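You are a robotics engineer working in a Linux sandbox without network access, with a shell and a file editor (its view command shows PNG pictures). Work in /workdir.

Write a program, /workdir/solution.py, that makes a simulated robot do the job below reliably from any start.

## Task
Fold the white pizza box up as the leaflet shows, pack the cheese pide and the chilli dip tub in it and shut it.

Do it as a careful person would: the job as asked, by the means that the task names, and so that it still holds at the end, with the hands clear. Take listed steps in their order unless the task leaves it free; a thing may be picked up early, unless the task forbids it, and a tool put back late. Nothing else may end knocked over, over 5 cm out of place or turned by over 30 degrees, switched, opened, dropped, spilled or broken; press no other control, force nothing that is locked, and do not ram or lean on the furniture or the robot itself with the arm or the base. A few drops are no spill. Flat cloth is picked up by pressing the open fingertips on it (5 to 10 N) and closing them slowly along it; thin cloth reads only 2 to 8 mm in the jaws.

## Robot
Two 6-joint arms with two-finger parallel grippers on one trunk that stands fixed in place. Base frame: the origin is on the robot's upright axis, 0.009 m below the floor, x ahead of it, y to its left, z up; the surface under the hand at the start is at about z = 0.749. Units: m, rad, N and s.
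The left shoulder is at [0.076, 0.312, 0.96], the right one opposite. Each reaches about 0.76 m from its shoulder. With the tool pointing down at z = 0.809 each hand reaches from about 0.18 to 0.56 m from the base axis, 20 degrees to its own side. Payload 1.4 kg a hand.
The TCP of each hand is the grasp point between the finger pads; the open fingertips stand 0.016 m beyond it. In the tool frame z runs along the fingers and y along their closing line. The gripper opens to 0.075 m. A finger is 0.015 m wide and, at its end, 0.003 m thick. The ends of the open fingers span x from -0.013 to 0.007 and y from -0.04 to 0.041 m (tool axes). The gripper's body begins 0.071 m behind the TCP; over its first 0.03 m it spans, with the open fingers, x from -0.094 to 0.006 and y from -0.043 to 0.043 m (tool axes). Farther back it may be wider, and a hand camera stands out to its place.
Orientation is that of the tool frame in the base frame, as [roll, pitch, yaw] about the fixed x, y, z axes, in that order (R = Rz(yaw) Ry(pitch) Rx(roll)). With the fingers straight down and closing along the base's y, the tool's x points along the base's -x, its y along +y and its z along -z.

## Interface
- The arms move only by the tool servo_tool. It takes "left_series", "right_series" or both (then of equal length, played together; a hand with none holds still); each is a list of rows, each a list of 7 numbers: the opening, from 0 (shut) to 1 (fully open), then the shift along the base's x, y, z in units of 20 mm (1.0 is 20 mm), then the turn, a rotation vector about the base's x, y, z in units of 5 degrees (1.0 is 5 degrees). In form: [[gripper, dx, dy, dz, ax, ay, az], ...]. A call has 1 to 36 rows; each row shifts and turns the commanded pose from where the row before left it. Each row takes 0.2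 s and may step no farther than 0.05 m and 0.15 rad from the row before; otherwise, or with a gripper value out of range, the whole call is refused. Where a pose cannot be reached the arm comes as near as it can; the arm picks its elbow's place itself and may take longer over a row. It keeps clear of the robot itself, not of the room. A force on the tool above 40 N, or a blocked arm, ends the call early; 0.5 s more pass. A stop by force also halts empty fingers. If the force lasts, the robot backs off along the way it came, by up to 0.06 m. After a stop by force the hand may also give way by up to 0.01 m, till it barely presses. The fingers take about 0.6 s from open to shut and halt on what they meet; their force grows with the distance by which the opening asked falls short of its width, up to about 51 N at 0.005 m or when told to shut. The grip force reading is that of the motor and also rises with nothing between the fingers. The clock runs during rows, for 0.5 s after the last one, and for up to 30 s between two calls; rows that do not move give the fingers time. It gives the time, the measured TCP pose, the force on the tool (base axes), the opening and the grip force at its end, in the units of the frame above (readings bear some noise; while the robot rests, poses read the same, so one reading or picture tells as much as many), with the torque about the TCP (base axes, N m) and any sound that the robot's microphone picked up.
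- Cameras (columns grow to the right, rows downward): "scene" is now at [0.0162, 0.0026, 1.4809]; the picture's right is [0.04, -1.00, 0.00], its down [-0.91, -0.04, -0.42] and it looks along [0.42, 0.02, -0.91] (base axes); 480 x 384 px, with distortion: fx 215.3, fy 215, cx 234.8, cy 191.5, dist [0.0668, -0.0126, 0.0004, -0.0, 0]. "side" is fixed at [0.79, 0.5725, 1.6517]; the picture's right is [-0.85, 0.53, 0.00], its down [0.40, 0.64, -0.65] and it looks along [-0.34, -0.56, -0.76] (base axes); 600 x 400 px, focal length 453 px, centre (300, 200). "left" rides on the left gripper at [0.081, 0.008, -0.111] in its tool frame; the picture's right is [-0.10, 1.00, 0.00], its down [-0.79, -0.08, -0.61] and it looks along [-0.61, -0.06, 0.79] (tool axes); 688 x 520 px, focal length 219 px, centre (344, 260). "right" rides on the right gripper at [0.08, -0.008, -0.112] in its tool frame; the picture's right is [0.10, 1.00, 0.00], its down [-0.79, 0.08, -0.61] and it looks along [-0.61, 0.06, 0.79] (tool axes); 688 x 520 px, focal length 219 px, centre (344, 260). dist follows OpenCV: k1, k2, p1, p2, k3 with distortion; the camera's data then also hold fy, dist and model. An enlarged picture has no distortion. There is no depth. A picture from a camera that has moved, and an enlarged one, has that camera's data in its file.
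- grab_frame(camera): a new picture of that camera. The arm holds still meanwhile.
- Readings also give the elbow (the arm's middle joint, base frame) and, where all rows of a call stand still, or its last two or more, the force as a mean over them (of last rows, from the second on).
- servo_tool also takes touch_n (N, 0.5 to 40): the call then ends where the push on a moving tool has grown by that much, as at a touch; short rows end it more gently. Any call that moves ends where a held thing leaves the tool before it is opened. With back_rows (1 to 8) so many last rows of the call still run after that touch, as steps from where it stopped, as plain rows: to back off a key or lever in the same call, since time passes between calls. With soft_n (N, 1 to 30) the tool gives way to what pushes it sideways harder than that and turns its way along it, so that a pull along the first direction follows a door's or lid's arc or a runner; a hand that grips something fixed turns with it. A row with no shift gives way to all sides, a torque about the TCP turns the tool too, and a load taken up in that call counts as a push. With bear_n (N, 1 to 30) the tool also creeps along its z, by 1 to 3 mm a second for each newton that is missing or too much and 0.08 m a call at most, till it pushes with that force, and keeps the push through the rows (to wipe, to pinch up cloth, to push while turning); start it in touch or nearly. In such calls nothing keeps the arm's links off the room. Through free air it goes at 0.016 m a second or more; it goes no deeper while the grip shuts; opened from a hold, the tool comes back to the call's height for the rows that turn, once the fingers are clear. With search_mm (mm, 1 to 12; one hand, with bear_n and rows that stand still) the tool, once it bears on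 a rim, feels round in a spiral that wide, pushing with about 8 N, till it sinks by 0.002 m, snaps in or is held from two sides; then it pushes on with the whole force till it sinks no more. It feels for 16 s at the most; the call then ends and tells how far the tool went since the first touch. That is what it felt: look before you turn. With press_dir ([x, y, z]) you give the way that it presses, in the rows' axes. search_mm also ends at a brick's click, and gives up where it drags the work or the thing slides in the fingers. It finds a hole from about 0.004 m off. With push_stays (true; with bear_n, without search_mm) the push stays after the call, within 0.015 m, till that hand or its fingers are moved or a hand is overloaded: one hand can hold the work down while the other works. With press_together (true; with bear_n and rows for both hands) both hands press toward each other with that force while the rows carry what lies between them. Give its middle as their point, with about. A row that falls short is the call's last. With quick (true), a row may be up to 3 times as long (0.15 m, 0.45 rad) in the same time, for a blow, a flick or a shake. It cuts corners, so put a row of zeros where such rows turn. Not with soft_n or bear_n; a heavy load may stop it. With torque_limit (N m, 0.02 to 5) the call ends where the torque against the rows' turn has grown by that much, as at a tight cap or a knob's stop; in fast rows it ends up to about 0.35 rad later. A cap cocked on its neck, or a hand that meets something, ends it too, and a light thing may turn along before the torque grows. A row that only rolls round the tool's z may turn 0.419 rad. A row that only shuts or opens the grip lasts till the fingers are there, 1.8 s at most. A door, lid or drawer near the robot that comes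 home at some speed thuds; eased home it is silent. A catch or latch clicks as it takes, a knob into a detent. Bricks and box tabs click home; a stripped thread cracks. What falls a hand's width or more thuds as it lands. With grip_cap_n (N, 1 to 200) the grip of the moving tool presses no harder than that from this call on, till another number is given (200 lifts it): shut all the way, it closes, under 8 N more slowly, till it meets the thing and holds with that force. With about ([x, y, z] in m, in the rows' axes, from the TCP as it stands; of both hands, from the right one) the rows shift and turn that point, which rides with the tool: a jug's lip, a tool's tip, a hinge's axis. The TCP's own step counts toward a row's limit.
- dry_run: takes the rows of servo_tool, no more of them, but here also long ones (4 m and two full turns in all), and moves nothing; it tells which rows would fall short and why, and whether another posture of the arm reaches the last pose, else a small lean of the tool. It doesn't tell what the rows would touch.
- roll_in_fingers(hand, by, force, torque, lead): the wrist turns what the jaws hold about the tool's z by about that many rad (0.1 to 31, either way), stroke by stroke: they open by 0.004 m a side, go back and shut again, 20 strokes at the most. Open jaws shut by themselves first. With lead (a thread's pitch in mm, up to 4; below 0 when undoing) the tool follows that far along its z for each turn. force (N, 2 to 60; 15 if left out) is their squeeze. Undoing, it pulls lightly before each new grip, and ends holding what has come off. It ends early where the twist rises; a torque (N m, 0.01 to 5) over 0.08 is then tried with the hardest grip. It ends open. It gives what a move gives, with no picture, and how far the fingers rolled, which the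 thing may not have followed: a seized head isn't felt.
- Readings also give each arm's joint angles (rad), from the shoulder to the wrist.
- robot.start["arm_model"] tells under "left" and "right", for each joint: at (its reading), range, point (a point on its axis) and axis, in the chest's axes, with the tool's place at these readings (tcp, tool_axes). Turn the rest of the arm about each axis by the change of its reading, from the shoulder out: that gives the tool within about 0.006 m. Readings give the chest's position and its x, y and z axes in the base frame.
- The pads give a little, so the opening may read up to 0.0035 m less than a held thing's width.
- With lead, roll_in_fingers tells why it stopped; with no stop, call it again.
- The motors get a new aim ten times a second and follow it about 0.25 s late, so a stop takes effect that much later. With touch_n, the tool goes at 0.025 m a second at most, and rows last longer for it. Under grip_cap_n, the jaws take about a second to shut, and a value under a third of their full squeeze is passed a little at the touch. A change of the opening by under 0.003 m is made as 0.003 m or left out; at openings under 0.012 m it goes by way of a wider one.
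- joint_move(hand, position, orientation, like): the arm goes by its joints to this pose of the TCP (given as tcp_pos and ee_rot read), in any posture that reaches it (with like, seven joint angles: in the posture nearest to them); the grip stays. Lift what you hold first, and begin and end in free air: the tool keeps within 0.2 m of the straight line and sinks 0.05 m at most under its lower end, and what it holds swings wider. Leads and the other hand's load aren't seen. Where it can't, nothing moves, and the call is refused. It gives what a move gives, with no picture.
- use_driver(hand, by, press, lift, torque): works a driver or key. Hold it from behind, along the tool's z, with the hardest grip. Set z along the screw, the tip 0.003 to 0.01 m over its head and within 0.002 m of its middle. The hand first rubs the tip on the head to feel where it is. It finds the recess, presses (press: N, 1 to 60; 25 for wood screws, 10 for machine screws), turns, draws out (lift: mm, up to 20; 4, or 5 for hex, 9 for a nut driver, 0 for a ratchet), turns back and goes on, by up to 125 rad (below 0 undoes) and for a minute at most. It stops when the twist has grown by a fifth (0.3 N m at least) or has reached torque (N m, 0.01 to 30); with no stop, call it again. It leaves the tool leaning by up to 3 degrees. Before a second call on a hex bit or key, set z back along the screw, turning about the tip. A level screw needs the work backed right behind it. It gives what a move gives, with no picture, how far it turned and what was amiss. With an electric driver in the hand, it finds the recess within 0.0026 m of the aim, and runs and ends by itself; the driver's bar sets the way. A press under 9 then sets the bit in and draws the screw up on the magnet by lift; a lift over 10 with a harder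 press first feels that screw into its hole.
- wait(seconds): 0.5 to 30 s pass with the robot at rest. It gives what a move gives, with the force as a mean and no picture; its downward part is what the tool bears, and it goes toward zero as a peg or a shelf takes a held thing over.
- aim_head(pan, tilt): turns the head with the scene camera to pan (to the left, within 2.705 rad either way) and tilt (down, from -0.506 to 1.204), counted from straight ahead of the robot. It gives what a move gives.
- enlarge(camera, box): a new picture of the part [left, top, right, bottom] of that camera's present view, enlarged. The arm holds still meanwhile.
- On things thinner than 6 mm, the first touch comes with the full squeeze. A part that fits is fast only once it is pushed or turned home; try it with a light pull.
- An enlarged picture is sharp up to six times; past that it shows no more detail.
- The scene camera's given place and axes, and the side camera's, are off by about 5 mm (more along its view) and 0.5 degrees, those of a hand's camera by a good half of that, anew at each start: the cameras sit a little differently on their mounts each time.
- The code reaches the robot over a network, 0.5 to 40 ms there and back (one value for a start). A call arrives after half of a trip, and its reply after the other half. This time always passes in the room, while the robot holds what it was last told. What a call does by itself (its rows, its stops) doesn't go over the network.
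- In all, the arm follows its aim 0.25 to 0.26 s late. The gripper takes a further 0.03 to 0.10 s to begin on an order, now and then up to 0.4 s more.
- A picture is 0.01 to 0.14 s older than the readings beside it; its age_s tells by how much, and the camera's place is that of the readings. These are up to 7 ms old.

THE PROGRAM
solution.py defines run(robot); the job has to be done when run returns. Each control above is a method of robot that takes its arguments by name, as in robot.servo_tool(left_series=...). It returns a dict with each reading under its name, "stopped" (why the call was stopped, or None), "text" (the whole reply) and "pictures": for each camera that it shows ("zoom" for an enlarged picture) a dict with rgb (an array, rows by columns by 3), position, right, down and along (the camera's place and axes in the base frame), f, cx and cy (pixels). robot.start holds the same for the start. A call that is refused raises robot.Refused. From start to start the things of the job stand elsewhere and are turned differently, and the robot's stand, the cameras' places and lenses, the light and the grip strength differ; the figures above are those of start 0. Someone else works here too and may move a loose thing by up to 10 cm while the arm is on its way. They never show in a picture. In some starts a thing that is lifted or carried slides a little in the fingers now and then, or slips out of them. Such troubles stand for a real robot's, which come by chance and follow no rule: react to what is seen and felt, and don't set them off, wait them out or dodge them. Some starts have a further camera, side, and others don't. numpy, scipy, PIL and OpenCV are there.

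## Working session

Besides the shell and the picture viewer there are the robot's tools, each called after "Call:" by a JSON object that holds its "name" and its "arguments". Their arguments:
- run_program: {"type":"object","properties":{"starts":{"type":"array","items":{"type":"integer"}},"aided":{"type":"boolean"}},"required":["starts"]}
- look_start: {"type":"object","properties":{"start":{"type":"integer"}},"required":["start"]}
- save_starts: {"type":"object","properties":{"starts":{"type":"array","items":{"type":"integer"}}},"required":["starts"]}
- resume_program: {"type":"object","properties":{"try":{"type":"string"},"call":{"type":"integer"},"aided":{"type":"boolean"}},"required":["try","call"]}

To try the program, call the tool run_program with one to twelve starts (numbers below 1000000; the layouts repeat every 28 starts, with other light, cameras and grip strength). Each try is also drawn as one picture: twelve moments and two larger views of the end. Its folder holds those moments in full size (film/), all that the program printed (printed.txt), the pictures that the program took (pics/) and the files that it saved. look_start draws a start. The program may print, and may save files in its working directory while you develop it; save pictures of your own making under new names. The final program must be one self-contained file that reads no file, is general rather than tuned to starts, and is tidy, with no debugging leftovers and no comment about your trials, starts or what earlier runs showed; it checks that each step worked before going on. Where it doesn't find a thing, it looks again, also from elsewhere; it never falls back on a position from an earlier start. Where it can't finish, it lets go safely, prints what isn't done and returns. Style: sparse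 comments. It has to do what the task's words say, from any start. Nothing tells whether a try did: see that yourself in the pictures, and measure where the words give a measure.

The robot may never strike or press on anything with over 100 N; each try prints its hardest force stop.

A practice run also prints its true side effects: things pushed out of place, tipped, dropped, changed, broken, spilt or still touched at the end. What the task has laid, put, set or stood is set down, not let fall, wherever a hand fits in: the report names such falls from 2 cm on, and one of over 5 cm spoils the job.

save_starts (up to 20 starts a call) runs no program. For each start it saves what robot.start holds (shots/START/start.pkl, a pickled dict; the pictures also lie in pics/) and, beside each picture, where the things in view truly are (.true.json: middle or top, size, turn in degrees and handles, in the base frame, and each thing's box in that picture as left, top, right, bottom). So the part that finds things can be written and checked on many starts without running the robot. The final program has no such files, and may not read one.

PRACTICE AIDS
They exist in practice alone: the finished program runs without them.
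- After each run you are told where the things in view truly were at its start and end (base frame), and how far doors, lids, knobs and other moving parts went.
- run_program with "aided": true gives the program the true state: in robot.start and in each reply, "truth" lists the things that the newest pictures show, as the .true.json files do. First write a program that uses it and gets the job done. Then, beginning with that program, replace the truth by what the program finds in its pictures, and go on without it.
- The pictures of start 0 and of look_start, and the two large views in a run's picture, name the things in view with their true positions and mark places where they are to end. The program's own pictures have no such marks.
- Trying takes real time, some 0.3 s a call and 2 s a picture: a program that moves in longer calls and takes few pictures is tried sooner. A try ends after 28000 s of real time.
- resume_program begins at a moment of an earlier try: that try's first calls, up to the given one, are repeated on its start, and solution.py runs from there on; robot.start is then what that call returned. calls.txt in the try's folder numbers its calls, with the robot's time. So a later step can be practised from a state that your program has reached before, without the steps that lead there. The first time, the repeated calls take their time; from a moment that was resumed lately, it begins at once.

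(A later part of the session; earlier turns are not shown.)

```bash
cd /workdir && ls && wc -l src/* dev/* && cat src/70_job.py
```

```text
dev
exp
old
pics
runs
shots
solution.py
src
start0
tools
   87 src/10_math.py
  125 src/20_arm.py
  150 src/30_box.py
  246 src/40_vision.py
  272 src/50_motion.py
  168 src/60_bench.py
  645 src/70_job.py
   87 src/80_run.py
   11 src/90_main.py
  102 dev/dev.py
 1893 total
LEANS = sorted(product((0, 12, 24, 36), (0, 12, 24, 36)), key=lambda lean: np.hypot(*lean))
LID_REST = 17


def pressing(hand, origin, point, rotation, force, hover=70):
    x, y = point
    path = Path(hand, origin).to((x, y, hover), rotation, 0)
    return path.to((x, y, 12), part="press").to((x, y, -2), speed=25).to().to((x, y, 3), force=(0, 0, -force))


def let_go(path, hover=70):
    x, y, _ = path.rows[-1].point
    return path.to(force=(0, 0, 0), part="leave").to((x, y, hover))


def on_panel(angles, name, point):
    """Where a point of the flat blank (mm) gets to when the panels are folded so."""
    return apply(Box(np.eye(4), angles).frame_of(name), mm(*point)) / MM


def arc(start, end, step=8):
    return np.linspace(start, end, 1 + int(np.ceil(abs(end - start) / step)))


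def rest_after(angle):
    """The angle that a crease springs back to."""
    return 0.6 * angle - 3


def in_plane(slant):
    """A hand that lies in the flat blank's plane, camera toward the base: from the lid's end (0) or its right (90)."""
    return turn(-EZ * rad(slant)) @ np.array([[1, 0, 0], [0, 0, -1], [0, 1, 0.0]])


def roll_under(path, y, flattest):
    """Lift the side's edge by friction, and walk the finger's pad under it from one corner to the other."""
    path.to((173, y, 65), attitude(0, 7, 0, 8), OPEN, edge=-7)
    path.to((172, y, 12), part="down").to((171, y, -7), speed=40)
    path.to((168, y, -3), part="under", speed=20).to((164, y, -1), force=(-3.5, 0, -1.5), speed=5)
    path.to((164, y, 16), force=(-3.5, 0, 0), speed=30)
    for out, back, yaw in ((7, 30, 8), (15, 30, -8), (35, 25, -8), (flattest - 5, 15, -8)):
        path.to(rotation=attitude(0, out, back, yaw), speed=30)
    path.to((154, y, 7), attitude(0, flattest), force=(-1, 0, 0), speed=30)


def roll_point(x, front, bend):
    """Where the finger bears on the inner wall when that is bent so far from the front wall."""
    rim = min(0.85 * bend, 90)
    edge = on_panel({"front": front, "rim": rim, "inner": bend - rim}, "inner", (x, -165, 0))
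    overlap = np.interp(bend, (55, 90, 110, 125, 155), (12, 3, 3, 8, 3))
    return edge + turn(-EX * rad(max(front + bend, 110))) @ (0, overlap, -1) - 1.5 * EY


def tip_up(path, now, x, out, back):
    """Stand the front wall up by the end of the inner wall. Tells the bend at which the rolling goes on."""
    path.to(roll_point(x, now, 0) + (0, -10, 35), attitude(90, out, back), 0, edge=4)
    path.to(roll_point(x, now, 0) + (0, 0.2 * back - 8, -4), part="down")
    for front in arc(now, 90, 7):
        path.to(roll_point(x, front, max(front - 70, 0) / 2), attitude(90, out, np.interp(front, (45, 80), (back, 0))),
                force=2 * turn(EX * rad(85 - front))[:, 1], part="tip")
    return 20


def tip_up_again(path, now, x, out, back):
    """The same for a roll that has sprung back: one finger rides on it while the other pushes the front wall."""
    points = [on_panel({"front": front, "rim": 55, "inner": 58}, "inner", (x, -155, 0)) for front in arc(now, 90, 7)]
    path.to(points[0] + 35 * EZ, attitude(90, out, 14 + back / 3), 44, edge=4).to(points[0], part="down")
    for point in points:
        path.to(point, gap=38, force=(0, 2, -2), part="tip", speed=30)
    path.to(gap=56).to()
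    return 105


class Job(Bench):
    def crowding(self, poses, room):
        rim = apply(poses[..., None, :, :], EDGE_POINT[EDGE_CUT][::5])
        return (np.maximum(room - self.plan.at(self.space, rim).min(-1), 0) / 0.01) ** 2

    def work_place(self):
        """A pose for the blank, lid away from the robot, that both hands reach and that is clear of other things."""
        x, y, yaw = np.array(list(product(np.arange(0.33, 0.48, 0.01), np.arange(-0.2, 0.1, 0.01), range(-16, 17, 4)))).T
        poses = level(np.c_[x, y, 0 * x + self.table], rad(yaw - 90))
        front = apply(poses[:, None], mm((-135, -120, 0), (135, -120, 0)))
        beside = apply(poses[:, None], mm((-185, -10, 0), (185, -10, 0)))
        cost = ((x - 0.38) / 0.04) ** 2 + (y / 0.05) ** 2 + (yaw / 10) ** 2 + self.crowding(poses, 0.025)
        cost += (np.maximum(0.38 - x - 0.22 * abs(rad(yaw)), 0) / 0.008) ** 2
        cost += (np.maximum(self.plan.at(self.overhang, front).max(-1) + 0.005, 0) / 0.01) ** 2
        cost += (np.maximum(0.05 - self.plan.at(self.space, beside).min(-1), 0) / 0.01) ** 2
        return poses[cost.argmin()]

    def slide_way(self, goal):
        """Poses that take the blank to the goal, clear of other things and on the table."""
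        start, end = (apply(pose, BLANK_MIDDLE) for pose in (self.box.pose, goal))
        detours = np.array(list(product(np.arange(-0.12, 0.121, 0.015), np.arange(-0.21, 0.121, 0.015), [0])))
        bends = (norm(detours[:, None] - detours, axis=-1) / 0.03) ** 2
        straight = norm(detours, axis=1).argmin()
        short = wrap(bearing(goal[:3, 0]) - self.box.yaw)
        ways = []
        for angle in [short] + [short - np.sign(short) * 2 * np.pi] * int(abs(short) > rad(140)):
            t = np.linspace(0, 1, max(6, int(abs(angle) / rad(10)) + 2))
            poses = level((start + np.outer(t, end - start))[:, None] + detours, 0.0)
            poses = poses @ level(np.zeros(3), self.box.yaw + t * angle)[:, None] @ level(-BLANK_MIDDLE, 0.0)
            costs = self.crowding(poses, 0.035)
            costs += (np.maximum(self.plan.at(self.overhang, apply(poses, BLANK_MIDDLE)) + 0.21, 0) / 0.02) ** 2
            total, steps = np.where(np.arange(len(detours)) == straight, 0, np.inf), []
            for cost in costs[1:]:
                steps.append((total + bends).argmin(1))
                total = (total + bends).min(1) + cost + 1
            nodes = [straight]
            for step in steps[::-1]:
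                nodes.insert(0, step[nodes[0]])
            ways.append((total[straight], poses[np.arange(len(t)), nodes]))
        return min(ways, key=lambda way: way[0])[1]

    def drag_paths(self, hand, way):
        spots = mm(*[(s * x, y, 0) for s in (1, -1) for x, y in
                     ((143, -45), (143, 0), (143, 45), (95, -140), (95, 170), (95, 220), (70, 262), (0, 262), (0, -140))])
        tracks = apply(way[:, None], spots)
        middles = apply(way, BLANK_MIDDLE)[:, None]
        merit = (hand.side * (middles - tracks)[..., 1]).min(0)
        merit -= np.maximum(norm((tracks - hand.shoulder)[..., :2], axis=-1).max(0) - 0.45, 0)
        merit -= self.plan.at(self.overhang, tracks).max(0) > -0.03
        origin = level(self.table * EZ, rad(-90))
        for i in np.argsort(-merit)[:3]:
            track = apply(inverse(origin), tracks[:, i]) / MM * [hand.side, 1, 0]
            for (out, back), spin in product(LEANS, (45, 90, 0)):
                path = pressing(hand, origin, track[0, :2], attitude(spin, out, back), 7, hover=45)
                for before, point in zip(track, track[1:]):
                    pull = unit(point - before) * min(2.8, norm(track[-1] - track[0]) / 4)
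                    path.to(point + 3 * EZ, force=pull - 7 * EZ, part="drag", speed=60)
                yield let_go(path, 45)

    def place_blank(self):
        self.survey()
        goal = self.work_place()
        for _ in range(10):
            way = self.slide_way(goal)
            self.clear_tub(way)
            miss = difference(goal, self.box.pose)
            log("  goal", goal[:2, 3], deg(bearing(goal[:3, 0])), "miss", (miss[:2] * 1000).round(), deg(miss[5]).round())  #dev
            if norm(miss[:3]) < 0.011 and abs(miss[5]) < rad(5):
                return
            way = way[:8]
            right = self.room().best(self.drag_paths(self.right, way))
            left = self.room(right).best(self.drag_paths(self.left, way))
            self.travel(self.room(), left, right)
            if self.sight(self.right):
                for part in ("press", "drag", "leave"):
                    self.play(left[part], right[part])
                self.box = Box(way[-1])
            self.look()
            self.survey()
        raise Failed("the blank does not slide into place")

    def carry_paths(self, hand, thing, goals, rise):
        """Take a thing across its width, and set it down at one of the goals."""
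        pose = self.places[thing]
        if thing is PIDE:
            turns, depth, leans = (0, 180), 3, [(0, 0), (14, 0), (-14, 0), (26, 0), (-26, 0), (36, 0)]
            leans += [(out, back) for back in (8, -8, 15, -15) for out in (26, 36, 14, -14)]
        else:
            turns, depth, leans = range(0, 360, 30), 11, [(0, 0), (12, 0), (24, 0), (36, 0)]
        starts = [pose @ level(np.zeros(3), rad(angle)) for angle in turns]
        starts.sort(key=lambda start: start[:3, 0] @ (pose[:3, 3] - hand.shoulder))
        for lean, goal, start in product(leans, goals, starts[:7]):
            def at(place, height):
                return place[:3, 3] / MM + height * EZ, place[:3, :3] @ attitude(90, *lean)

            path = Path(hand, np.eye(4), side=1).to(*at(start, 70), OPEN)
            path.to(*at(start, depth), part="down", speed=50).to(gap=25, part="grip")
            path.to(*at(start, depth + 15), part="lift", speed=30).to(*at(start, depth + rise), part="carry", speed=60)
            path.to(*at(goal, depth + rise), speed=100)
            path.to(*at(goal, depth + 10), part="lower", speed=60).to(*at(goal, depth - 3), speed=20)
            yield path.to(gap=2 * thing.size[1] / MM + 13, part="leave").to().to().to(*at(goal, 75))

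    def carry(self, thing, goals, rise):
        for _ in range(4):
            hands = sorted(self.hands, key=lambda hand: norm(hand.shoulder - self.places[thing][:3, 3]))
            path = self.room(without=[thing.name]).best(
                (path for hand in hands for path in self.carry_paths(hand, thing, goals, rise)), touching=0.034, enough=0.003)
            hand, expected = path.hand, self.places[thing]
            self.travel(self.room(), path)
            seen = self.spot(thing, self.hand_view(hand), expected[:3, 3])
            if seen is None:
                raise Failed("the %s is not where it was seen" % thing.name)
            spin = wrap(2 * difference(seen, expected)[5]) / 2 * (thing is PIDE)
            self.places[thing] = level(seen[:3, 3], bearing(expected[:3, 0]) + spin)
            found(self, thing)  #dev
            if norm((seen - expected)[:3, 3]) < 0.012 and abs(spin) < 0.12:
                break
        picking = Path(hand, self.places[thing] @ inverse(expected), side=1, rows=path.rows)
        self.play(picking["down"])
        self.play(picking["grip"], grip_cap_n=thing.grip)
        self.call("wait", seconds=1.5)
        try:
            for move in (picking["lift"], path["carry"], path["lower"]):
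                self.play(move)
                if hand.gap < 0.035:
                    raise Failed("the %s is not in the fingers" % thing.name)
            if hand.tip()[2] > MM * path["lower"].rows[-1].point[2] + 0.012:
                raise Failed("the %s does not go down" % thing.name)
        except (Failed, self.robot.Refused):
            if hand.gap > 0.035:
                rows = path["carry"].rows
                here = np.argmin([norm(MM * row.point - hand.tip()) for row in rows])
                self.play(path.pick(rows[here::-1]))
                self.play(picking.pick([row._replace(gap=25) for row in path["down"].rows]).to(gap=OPEN).to().to())
            raise
        self.play(path["leave"])
        self.places[thing] = min(goals, key=lambda goal: norm(goal[:3, 3] - hand.tip()))

    def clear_tub(self, way):
        """Set the tub aside if it stands where the blank or the hands have to go."""
        swept = cKDTree(apply(way[:, None], GRID[covers(GRID)]).reshape(-1, 3)[:, :2])
        beside = apply(way[-1], mm((190, -10, 0), (160, -120, 0), (170, 150, 0)))[:, :2]
        tub = self.places[TUB][:3, 3]

        def space(points):
            return np.minimum(swept.query(points[..., :2])[0], cKDTree(beside).query(points[..., :2])[0] - 0.025)

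        if space(tub) > 0.055:
            return
        spots = np.array(list(product(np.arange(0.27, 0.52, 0.015), np.arange(-0.56, -0.15, 0.015), [self.table])))
        cost = norm(spots - tub, axis=1) + 10 * np.maximum(0.1 - space(spots), 0)
        cost += 20 * np.maximum(self.plan.at(self.overhang, spots) + 0.06, 0)
        cost += 5 * np.maximum(0.035 - self.plan.at(self.space, spots), 0)
        self.carry(TUB, [level(spots[cost.argmin()], rad(yaw)) for yaw in (180, 150, 210)], 16)
        self.park(self.room())

    def pack(self, thing):
        self.look()
        self.locate(thing)
        if thing is PIDE:
            spots = [(-8, y, yaw) for y in (-12, -4) for yaw in (173, -7)]
        else:
            taken = apply(inverse(self.box.pose) @ self.places[PIDE], mm(*[(x, 0, 0) for x in range(-70, 71, 10)]))
            spots = sorted(((70, 24), (70, 30), (-70, 26), (70, -24), (-70, -24)),
                           key=lambda spot: -min(norm(taken - mm(*spot, 0), axis=1).min(), 0.042))
            spots = [(*spots[0], yaw) for yaw in (-90, 90, -70, -110, -50)]
        self.carry(thing, [self.box.pose @ level(mm(x, y, 3), rad(yaw)) for x, y, yaw in spots], 80)
        rim = apply(inverse(self.look().pose) @ self.locate(thing), heading(np.arange(0, 6.2, 0.3)) * (*thing.size, 0))
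        if (abs(rim[:, :2] - mm(0, 7)) > mm(116, 61)).any():
            raise Failed("the %s does not lie inside the box" % thing.name)

    def holding(self, hand, spots, force, room, leans=LEANS[:9]):
        return room.best(let_go(pressing(hand, self.box.pose, spot, attitude(spin, out, back), force))
                         for spot in spots for (out, back), spin in product(leans, (0, 30, -30, 60, 90, -60)))

    def approach(self, *paths):
        """Bring the hands over their work, and make sure that the box is still there."""
        self.travel(self.room(), *paths)
        if not any(self.sight(path.hand) for path in paths):
            raise Failed("the box is not where it was seen")

    def hand_over(self, leaving, holding, *beside):
        self.play(leaving["leave"])
        self.travel(self.room(*beside), holding)
        self.play(holding["press"])

    def side_paths(self, hand, angle):
        """Get a finger under a flat side, or behind one that stands, and fold it to an angle."""
        now = self.box[sided(hand.side, "side")]
        for flattest, y, back in product((55, 48, 42), (-10, -35, 15), (0, 12, 24)):
            path = Path(hand, self.box.pose, finger=1)

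            def push(angles, part):
                for a in angles:
                    point = on_panel({"right side": a}, "right side", (155, y, 0))
                    force = np.interp(a, (15, 130, 150), (2, 4, 16)) * (part == "fold") * turn(-EY * rad(a))[:, 2]
< truncated lines 292-416 >
..., 14), part="press").to((122, y, 4), speed=40).to((121.5, y, 3), gap=0, force=(0, 0, -2), speed=30)
            way.to().to(force=(0, 0, -20))
            return way.to(force=(0, 0, 0), part="leave").to(gap=36).to().to((x, y, 70))

        return room.best((path(*place) for place in ((8, 0), (14, 10), (20, 20))), touching=0.05)

    def roll_paths(self, hand):
        """Roll the inner wall over the ears, and squeeze it upright."""
        for x, out, back in product((20, 45, 67), (28, 36, 18), (0, -15, -28)):
            path = Path(hand, self.box.pose, finger=1)
            first = (tip_up_again if self.box["rim"] else tip_up)(path, self.box["front"], x, out, back)
            for bend in arc(first, 140, 9):
                spot = roll_point(x, np.interp(bend, (60, 90), (91, 89.5)), bend)
                gap = min(bend - 20, spot[1] + np.interp(bend, (100, 118), (86, 75)))
                lean = np.interp(bend, (60, 95), (0, 9))
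                path.to(spot, attitude(90, out, lean), gap, 7 * turn(EX * rad(2 - bend))[:, 1], part="fold")
            path.to((x, -46, 20), attitude(90, out), 28, (0, -3, -3), part="squeeze", speed=40)
            path.to((x, -46, 10), force=(0, -1, -8), speed=20).to((x, -46, 12), force=(0, 0, -1))
            path.to((x, -62, 15), gap=13, speed=15).to((x, -64, 15), gap=0).to().to()
            path.to((x, -64, 10), force=(0, 0, -8), part="seat")
            path.to(force=(0, 0, 0), part="ease").to(gap=16).to().to(gap=28).to()
            yield path.to((x, -65, 70), part="leave")

    def roll_front(self):
        work = self.room(without=["front"]).best(p for pair in zip(*map(self.roll_paths, self.hands)) for p in pair)
        helper = self.other(work.hand)
        hold = self.bracing(helper, self.room(work))
        push = self.pushing(helper, [(x, -65, 49) for x in (55, 70, 85)], 26, self.room(work["seat"], without=["base"]))
        self.approach(work, hold)
        self.play(work["down"], hold["press"], grip_cap_n=40)
        self.play(work["tip"])
        self.follow(work["fold"], 16)
        self.box = self.box.folded({"front": 90, "rim": 90, "inner": 90, "left side": 89, "right side": 89})
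        self.play(work["squeeze"], grip_cap_n=50)
        self.play(work["seat"], grip_cap_n=8)
        self.hand_over(hold, push, work["seat"])
        self.ease_off(work, push)
        for hand, force in ((work.hand, 27), (helper, 30)):
            if self.clicks < 2 and self.front_stands():
                self.press_down(hand, (40, -65, 49), force)

    def front_stands(self):
        standing = self.look(front=(20, 93))["front"] > 75
        self.box = self.box.folded({"front": 90} if standing else {n: min(self.box[n], 58) for n in ("rim", "inner")})
        return standing

    def pushing(self, hand, points, force, room):
        """Press on one of these points of the box with shut fingers."""
        def path(point, out, spin):
            way = Path(hand, self.box.pose).to(np.add(point, (0, 0, 40)), attitude(spin, out), 0)
            way.to(np.add(point, (0, 0, 5)), part="press").to(point, speed=15).to(force=(0, 0, -force)).to()
            return way.to(force=(0, 0, 0), part="leave").to(np.add(point, (0, 0, 40)))

        return room.best(path(*way) for way in product(points, (0, 12, 24), (0, 20, -20)))

    def press_down(self, hand, point, force):
        work = self.pushing(hand, [point], force, self.room(without=["base"]))
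        self.approach(work)
        self.play(work["press"])
        self.play(work["leave"])

    def shift_paths(self, hand, goal):
        move = inverse(self.box.pose) @ goal
        for x, out in product((0, 40), (15, 30)):
            point = apply(move, mm(hand.side * x, -68, 28)) / MM * [hand.side, 1, 1]
            path = Path(hand, self.box.pose).to((x, -68, 70), attitude(90, out), 36).to((x, -68, 28), part="down")
            path.to(gap=0, part="grip").to().to()
            path.to(point, attitude(90, out, 0, hand.side * deg(bearing(move[:3, 0]))), part="slide", speed=50).to()
            yield path.to(gap=30, part="leave").to().to(point + 45 * EZ)

    def shift_box(self, leeway=1):
        """Slide the box by its front wall to where both hands reach the lid."""
        self.survey()
        x, y, yaw = np.array(list(product(np.arange(0.32, 0.42, 0.005), np.arange(-0.16, 0.08, 0.01), range(-12, 13, 3)))).T
        poses = level(np.c_[x, y, 0 * x + self.table], rad(yaw - 90))
        front = apply(poses[:, None], mm((-123, -73, 0), (123, -73, 0)))
        outline = apply(poses[:, None] @ inverse(self.box.pose), self.box.cloud()[::7])
        cost = ((x - 0.372) / 0.015) ** 2 + (y / 0.04) ** 2 + (yaw / 6) ** 2
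        cost += (np.maximum(self.plan.at(self.overhang, front).max(-1) + 0.008, 0) / 0.003) ** 2
        cost += (np.maximum(0.035 - self.plan.at(self.space, outline).min(-1), 0) / 0.005) ** 2
        goal = poses[cost.argmin()]
        log("  shift to", goal[:2, 3], deg(bearing(goal[:3, 0])))  #dev
        if (abs(difference(goal, self.box.pose)[[0, 1, 5]]) < leeway * np.array([0.009, 0.02, 0.07])).all():
            return
        work = self.room(without=["base"]).best(p for pair in zip(*(self.shift_paths(h, goal) for h in self.hands)) for p in pair)
        self.approach(work)
        self.play(work["down"])
        self.play(work["grip"], grip_cap_n=20)
        self.play(work["slide"])
        self.play(work["leave"])
        self.box = Box(goal, self.box.angles)
        self.look()

    def anchoring(self, hand, room):
        """Hold the box by its front wall, out of the lid's way."""
        def path(x, out):
            way = Path(hand, self.box.pose).to((x, -68, 70), attitude(90, out), 30).to((x, -68, 22), part="press", speed=60)
            way.to(gap=0, part="grip", speed=30).to().to(force=(0, 0, -10))
            return way.to(force=(0, 0, 0), part="leave").to(gap=28).to().to().to((x, -68, 62))

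        return room.best((path(x, out) for x, out in ((80, 28), (80, 36), (78, 44), (85, 18))), touching=0.04, part="grip")

    def lift_paths(self, hand):
        """The fingers get under a wing's edge and lift the lid and the back wall by it."""
        now = self.box["back"]
        for y, lean, yaw in product((215, 200, 185), (40, 46, 33), (0, -15, -30)):
            def under(back):
                edge = on_panel({"back": back}, "right wing", (153.7, y, 0))
                return edge - 17 * np.array([np.sin(rad(lean)), -0.5, np.cos(rad(lean))])

            path = Path(hand, self.box.pose).to(under(now - 3) + (35, 0, 50), attitude(-90, lean, 0, yaw), 0, edge=6)
            path.to(under(now - 3) + (28, 0, 0), part="down").to(under(now - 3), speed=40)
            for back in arc(now, 97):
                path.to(under(back), force=2 * turn(EX * rad(back))[:, 2] - EX, part="fold", speed=70)
            for back in arc(90, 36):
                path.to(under(back), force=(back - 36) / 50 * turn(EX * rad(back))[:, 2], part="ease")
            yield path.to(under(36) + (35, 0, 0), part="leave").to(under(36) + (45, 0, 40))

    def lift_back(self):
        work = self.room(without=["back"]).best(path for pair in zip(*map(self.lift_paths, self.hands)) for path in pair)
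        room = self.room(work, extra=[self.box.folded({"back": 91, "lid": 10}).cloud()])
        hold = self.holding(self.other(work.hand), [(x, y) for y in (0, -20) for x in (30, 60)], 18, room)
        self.approach(hold, work)
        self.play(work["down"], hold["press"])
        self.play(work["fold"])
        self.call("wait", seconds=8)
        self.ease_off(work, hold)
        self.box = self.box.folded({"back": 45})

    def steering(self, hand, name, point, slant, skew, stages):
        """Pinch a wing or the flap and take it through stages: part, angles (back, lid, panel, hand's slant), push."""
        box = self.box.seen_from(hand.side)

        def at(back, lid, angle, slant, spin=0, rise=0):
            T, S = (box.folded({"back": back, "lid": lid, name: a}).frame_of(name) for a in (angle, angle + spin))
            R = S[:3, :3] @ in_plane(slant)
            return apply(T, mm(*point, 1.5)) / MM - rise * R[:, 2], R

        state, spin = np.array([box["back"], box["lid"], box[name], slant]), max(skew - box[name], 0)
        path = Path(hand, self.box.pose).to(*at(*state, spin, 45), 48).to(*at(*state, spin), part="down")
        state[2] += spin
        path.to(*at(*state), 0, part="grip", speed=30).to().to().to().to().to().to()
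        for part, goal, push in stages:
            for state in np.linspace(state, goal, 2 + int(abs(goal - state).max() / 8))[1:]:
                path.to(*at(*state), force=-push * turn(EX * rad(state[0] + 0.6 * state[1]))[:, 1], part=part)
        return path.to(gap=36, speed=30).to().to(*at(*state, 0, 50), part="leave")

    def wing_paths(self, hand, angle):
        now = self.box[sided(hand.side, "wing")]
        for goal, skew, slant in product((angle, angle - 6, angle - 12), (32, 42), (38, 32)):
            first = max(now, skew)
            yield self.steering(hand, "right wing", (141, 210), 80 if self.box["lid"] < 8 else 55, skew, [
                ("lift", (80, 15, first, slant), 0), ("fold", (85, 25, first, slant), 5), ("fold", (62, 45, first, slant), 6),
                ("fold", (62, 26, first + 30, slant), 0), ("fold", (62, 26, goal, slant), 0),
                ("ease", (47, LID_REST, rest_after(goal) + 8, slant), 0)])

    def flap_paths(self, angle):
        for (back, lid, goal), skew, slant, hand in product(((20, 12, angle), (14, 12, angle), (14, 12, angle - 8)),
                                                            (36, 46), (25, 35), self.hands):
            yield self.steering(hand, "flap", (25, 268), slant, skew, [
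                ("lift", (42, LID_REST, 60, slant), 0), ("fold", (38, LID_REST, 95, slant), -3),
                ("fold", (back, lid, goal, slant), -6), ("ease", (32, LID_REST, rest_after(goal) + 8, slant), 0)])

    def turn_in(self, name, paths, angle):
        """Fold a wing or the flap with one of these paths while the other hand holds the box."""
        work = self.room(without=["back"]).best(paths, touching=0.03)
        hold = self.anchoring(self.other(work.hand), self.room(work))
        self.approach(hold, work)
        self.play(work["down"], hold["press"])
        self.play(hold["grip"], grip_cap_n=40)
        self.play(work["grip"], grip_cap_n=45 if name == "flap" else 9)
        self.play(work["lift"])
        self.play(work["fold"], grip_cap_n=45)
        self.call("wait", seconds=12)
        self.ease_off(work, hold)
        self.box = self.box.folded({"lid": LID_REST, name: rest_after(angle)})

    def fold_wing(self, hand, angle):
        self.turn_in(sided(hand.side, "wing"), self.wing_paths(hand, angle), angle)

    def fold_flap(self, angle):
        self.turn_in("flap", self.flap_paths(angle), angle)

    def closing_paths(self, hand):
        """The fingers get behind the lid from the side and ride on it as it comes down."""
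        now = min(self.box["back"] + self.box["lid"], 118)
        for spin, tilt in product((0, 30), (0, 7, 14, 22, 30)):
            def ride(slope, part, push=2.5, off=0):
                back = np.interp(slope, (now - 20, now, 122), (self.box["back"] - 15, self.box["back"], 90))
                spot = np.interp(slope, (95, 130), (85, 45)) + off, np.interp(slope, (50, 95, 130), (185, 205, 226)), 0
                normal = turn(EX * rad(slope))[:, 2]
                point = on_panel({"back": back, "lid": slope - back}, "lid", spot) - normal * np.interp(slope, (80, 130), (20, 3))
                leans = np.interp(slope, (90, 140), (55, 40)), np.interp(slope, (70, 110, 150), (tilt, tilt - 20, 0))
                path.to(point, attitude(spin, *leans), 0, force=push * normal, part=part, speed=60)

            path = Path(hand, self.box.pose)
            ride(now - 8, "start", 0, 70)
            ride(now - 8, "down", 0)
            for part, slopes in (("fold", arc(now, 147)), ("tuck", [153]), ("lower", arc(157, 163, 1)), ("enter", [166, 168]),
                                 ("shut", [172, 176, 180])):
                for slope in slopes:
                    ride(slope, part, np.interp(slope, (now, 120), (0, 2.6)))
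            ride(183, "shut", 9)
            yield path.to(force=(0, 0, 0), part="leave").to(path.rows[-1].point + (20, 0, 60))

    def tuck_paths(self, hand):
        """One finger holds the box down by its front wall; the other opens and guides the flap in behind that wall."""
        for back, out, x in product((32, 28, 24), (15, 24, 6), (25, 50)):
            path = Path(hand, self.box.pose, finger=-1).to((x, RIM_Y, 75), attitude(90, out, back), 0, edge=6)
            path.to((x, RIM_Y, 55), part="press").to((x, RIM_Y, 49), speed=15).to(force=(0, 0, -11))
            path.to(rotation=attitude(90, out, 9), gap=12, part="tuck", speed=25).to()
            for lean, tilt in ((out + 22, 10), (out, 12), (out + 22, 14), (out, 17)):
                path.to(rotation=attitude(90, lean, tilt), part="lower", speed=40)
            path.to(rotation=attitude(90, out + 22, 22), gap=9, part="enter", speed=40)
            path.to((x, RIM_Y - 2, 49), attitude(90, out, 26), 0, part="shut", speed=40)
            yield path.to(force=(0, 0, 0), part="leave").to((x, -76, 60), speed=30).to((x + 40, -95, 75))

    def find_footing(self, tuck):
        """Try the finger's stand on the rim, and shift the path until it is right."""
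        wanted = RIM_Y
        for attempt in range(6):
            self.play(tuck["press"])
            self.play(tuck["tuck"], leeway=0.1)
            _, y, z = tuck.place(self.box.pose)
            log("    footing", round(y, 1), round(z, 1))  #dev
            if abs(y - wanted) < 1.5 + 0.3 * attempt and z > 45:
                self.play(tuck.pick(tuck["tuck"].rows[::-1] + tuck["press"].rows[-1:]))
                return
            self.play(tuck.pick(tuck["press"].rows[::-2] + tuck["start"].rows))
            wanted += 1.5 if y < wanted - 7 else -1.5 * (z <= 45)
            tuck.origin = tuck.origin @ level(mm(0, np.clip(wanted - y, -3, 3), 0), 0.0)
        raise Failed("the finger gets no stand on the front wall")

    def shut(self):
        work = self.room(without=["back"]).best(self.closing_paths(self.right))
        tuck = self.room(work, without=["base"]).best(self.tuck_paths(self.left))
        self.approach(tuck, work)
        self.find_footing(tuck)
        self.play(work["down"])
        self.play(work["fold"])
        self.play(tuck["tuck"], work["tuck"])
        if abs(tuck.place(self.box.pose)[1] - RIM_Y) > 7:
            raise Failed("the finger has slipped off the front wall")
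        self.play(tuck["lower"], work["lower"])
        self.play(tuck["enter"], work["enter"])
        self.play(tuck["shut"], leeway=0.1)
        self.play(work["shut"])
        self.call("wait", seconds=8)
        self.play(work["leave"])
        self.play(tuck["leave"])
```

```bash
cd /workdir && sed -n 236,380p src/70_job.py
```

```text
            taken = apply(inverse(self.box.pose) @ self.places[PIDE], mm(*[(x, 0, 0) for x in range(-70, 71, 10)]))
            spots = sorted(((70, 24), (70, 30), (-70, 26), (70, -24), (-70, -24)),
                           key=lambda spot: -min(norm(taken - mm(*spot, 0), axis=1).min(), 0.042))
            spots = [(*spots[0], yaw) for yaw in (-90, 90, -70, -110, -50)]
        self.carry(thing, [self.box.pose @ level(mm(x, y, 3), rad(yaw)) for x, y, yaw in spots], 80)
        rim = apply(inverse(self.look().pose) @ self.locate(thing), heading(np.arange(0, 6.2, 0.3)) * (*thing.size, 0))
        if (abs(rim[:, :2] - mm(0, 7)) > mm(116, 61)).any():
            raise Failed("the %s does not lie inside the box" % thing.name)

    def holding(self, hand, spots, force, room, leans=LEANS[:9]):
        return room.best(let_go(pressing(hand, self.box.pose, spot, attitude(spin, out, back), force))
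                         for spot in spots for (out, back), spin in product(leans, (0, 30, -30, 60, 90, -60)))

    def approach(self, *paths):
        """Bring the hands over their work, and make sure that the box is still there."""
        self.travel(self.room(), *paths)
        if not any(self.sight(path.hand) for path in paths):
            raise Failed("the box is not where it was seen")

    def hand_over(self, leaving, holding, *beside):
        self.play(leaving["leave"])
        self.travel(self.room(*beside), holding)
        self.play(holding["press"])

    def side_paths(self, hand, angle):
        """Get a finger under a flat side, or behind one that stands, and fold it to an angle."""
        now = self.box[sided(hand.side, "side")]
        for flattest, y, back in product((55, 48, 42), (-10, -35, 15), (0, 12, 24)):
            path = Path(hand, self.box.pose, finger=1)

            def push(angles, part):
                for a in angles:
                    point = on_panel({"right side": a}, "right side", (155, y, 0))
                    force = np.interp(a, (15, 130, 150), (2, 4, 16)) * (part == "fold") * turn(-EY * rad(a))[:, 2]
                    path.to(point, attitude(0, np.clip(66 - 0.75 * a, 0, flattest), back), force=force, edge=0, part=part)

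            if now > 25:
                path.to((175, y, 70), attitude(0, np.clip(80 - 0.75 * now, 0, flattest), back), OPEN)
                path.to((175, y, 15), part="down")
                push([now - 12], "down")
            else:
                roll_under(path, y, flattest)
            push(arc(max(now - 4, 15), angle), "fold")
            push(arc(angle, rest_after(angle) - 12, 12), "ease")
            yield path.to((140, y, 70), part="leave")

    def stopping(self, hand, y, room):
        """Keep the blank from sliding toward this hand, but leave it free to tip."""
        angle = self.box[sided(hand.side, "side")]
        if angle < 25:
            return self.holding(hand, [(145, y)], 18, room)

        def path(lean, back):
            way = Path(hand, self.box.pose).to((165, y, 70), attitude(0, lean + 90 - angle, back), 0)
            way.to((134, y, 3), part="press").to((127, y, 2), speed=20).to((127, y, 0), force=(0, 0, -9))
            return way.to(force=(0, 0, 0), part="leave").to((140, y, 10)).to((165, y, 70))

        return room.best((path(*leans) for leans in product((24, 16, 32), (0, 12, 24))), touching=0.06)

    def fold_side(self, hand, angle):
        name, helper = sided(hand.side, "side"), self.other(hand)
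        work = self.room(without=[name]).best(self.side_paths(hand, angle))
        room = self.room(work)
        hold = self.holding(helper, [(x, y) for x in (10, 35, 60) for y in (0, -30, 30)], 24, room)
        if self.box[name] > 25:
            self.approach(work, hold)
            self.play(work["down"], hold["press"])
        else:
            stop = self.stopping(helper, work.rows[0].point[1], room)
            self.approach(work, stop)
            self.play(work["down"], stop["press"])
            self.play(work["under"])
            self.hand_over(stop, hold)
        self.follow(work["fold"], 23)
        self.call("wait", seconds=10)
        self.ease_off(work, hold)

    def ease_off(self, work, hold):
        self.play(work["ease"])
        self.play(work["leave"])
        self.play(hold["leave"])

    def ear_paths(self, hand, end, goal):
        """Pinch an ear and turn it about its crease; the paths that get nearest to the goal come first."""
        box, name, way = self.box.seen_from(hand.side), "right %s ear" % end, 1 if end == "back" else -1
        now, paths = box[name], []
        for skew, lean, (y, spin) in product((0, 28, 46), (0, -12, 12, -22), ((107, 0), (114, 180))):
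            rotation = turn(EY * np.pi / 2) @ attitude(spin + 90 - 90 * way, 0, -way * lean)

            def at(angle, turned=None, rise=0):
                T, S = (box.folded({name: a}).frame_of(name) for a in (angle, angle if turned is None else turned))
                R = S[:3, :3] @ rotation
                return apply(T, mm(146, way * y, 1.5)) / MM - rise * R[:, 2], R

            angles = arc(now + skew, goal, 6)
            angles = angles[Path(hand, self.box.pose, rows=[Row("", *at(a), 0, (0, 0, 0), 0) for a in angles]).solve()[3] > 0.12]
            if len(angles) < 2 or abs(angles[0] - now) > 52:
                continue
            first, last = angles[[0, -1]]
            path = Path(hand, self.box.pose).to(*at(now, first, 45), 36).to(*at(now, first), part="down")
            path.to(*at(first), 0, part="grip", speed=30).to()
            for a in arc(first, last, 14):
                path.to(*at(a), part="fold")
            for a in arc(last, max(rest_after(last) + 5, first), 14):
                path.to(*at(a), part="ease")
            rest = min(a, rest_after(last) + 8)
            path.to(*at(rest, a), 26, speed=30).to().to(*at(rest, a, 45), part="leave")
            paths.append((abs(goal - last) // 10, path))
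        return [path for _, path in sorted(paths, key=lambda pair: pair[0])]

    def fold_ear(self, hand, end, angle):
        room = self.room(without=[sided(hand.side, end + " ear")])
        work = room.best(self.ear_paths(hand, end, angle), touching=0.04, enough=0.003)
        hold = self.holding(self.other(hand), [(x, y) for x in (30, 55, 80) for y in (0, -20, 20)], 16, self.room(work))
        self.approach(work, hold)
        self.play(work["down"], hold["press"])
        self.play(work["grip"], grip_cap_n=40)
        self.play(work["fold"])
        self.call("wait", seconds=6)
        self.ease_off(work, hold)

    def tip_paths(self, hand, wall, angle):
        """Hold a side and stand the box on a wall that lies on the table, which folds that wall."""
        box, panel = self.box.seen_from(hand.side), PANELS[wall]
        y, leans = (16, (-20, -12)) if wall == "front" else (-34, (24, 16, 8))
        for goal, shift, lean in product((angle, angle - 6, angle - 12), (0.12, 0.15, 0.17, 0.09), leans):
            grip = box.frame_of("right side") @ frame(turn(EY * np.pi / 2) @ attitude(0, 0, lean), mm(140, y, 1.5))

            def at(a, rise=0):
                R = turn(-panel.axis * rad(a))
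                T = frame(R, panel.pivot - R @ panel.pivot - shift * panel.out * np.interp(a, (15, 55, 90), (0, 1, 0.9))) @ grip
                return T[:3, 3] / MM + rise * EZ, T[:3, :3]

            path = Path(hand, self.box.pose).to(*at(0, 50), 36).to(*at(0), part="down")
            path.to(gap=0, part="grip", speed=30).to()
            for a in arc(0, goal):
                path.to(*at(a), force=(0, 0, -np.interp(a, (0, 20, 55, 75), (0, 2, 2, 7))), part="fold")
            for a in arc(goal, 0):
                path.to(*at(a), force=(0, 0, -np.interp(a, (0, 25), (9, 0))), part="ease")
            yield path.to().to(force=(0, 0, 0)).to(gap=36, part="leave").to().to(*at(0, 50))

    def raise_wall(self, wall, angle):
        paths = (path for pair in zip(*(self.tip_paths(hand, wall, angle) for hand in self.hands)) for path in pair)
        work = self.room(without=["base"]).best(paths, enough=0.002)
        self.approach(work)
```

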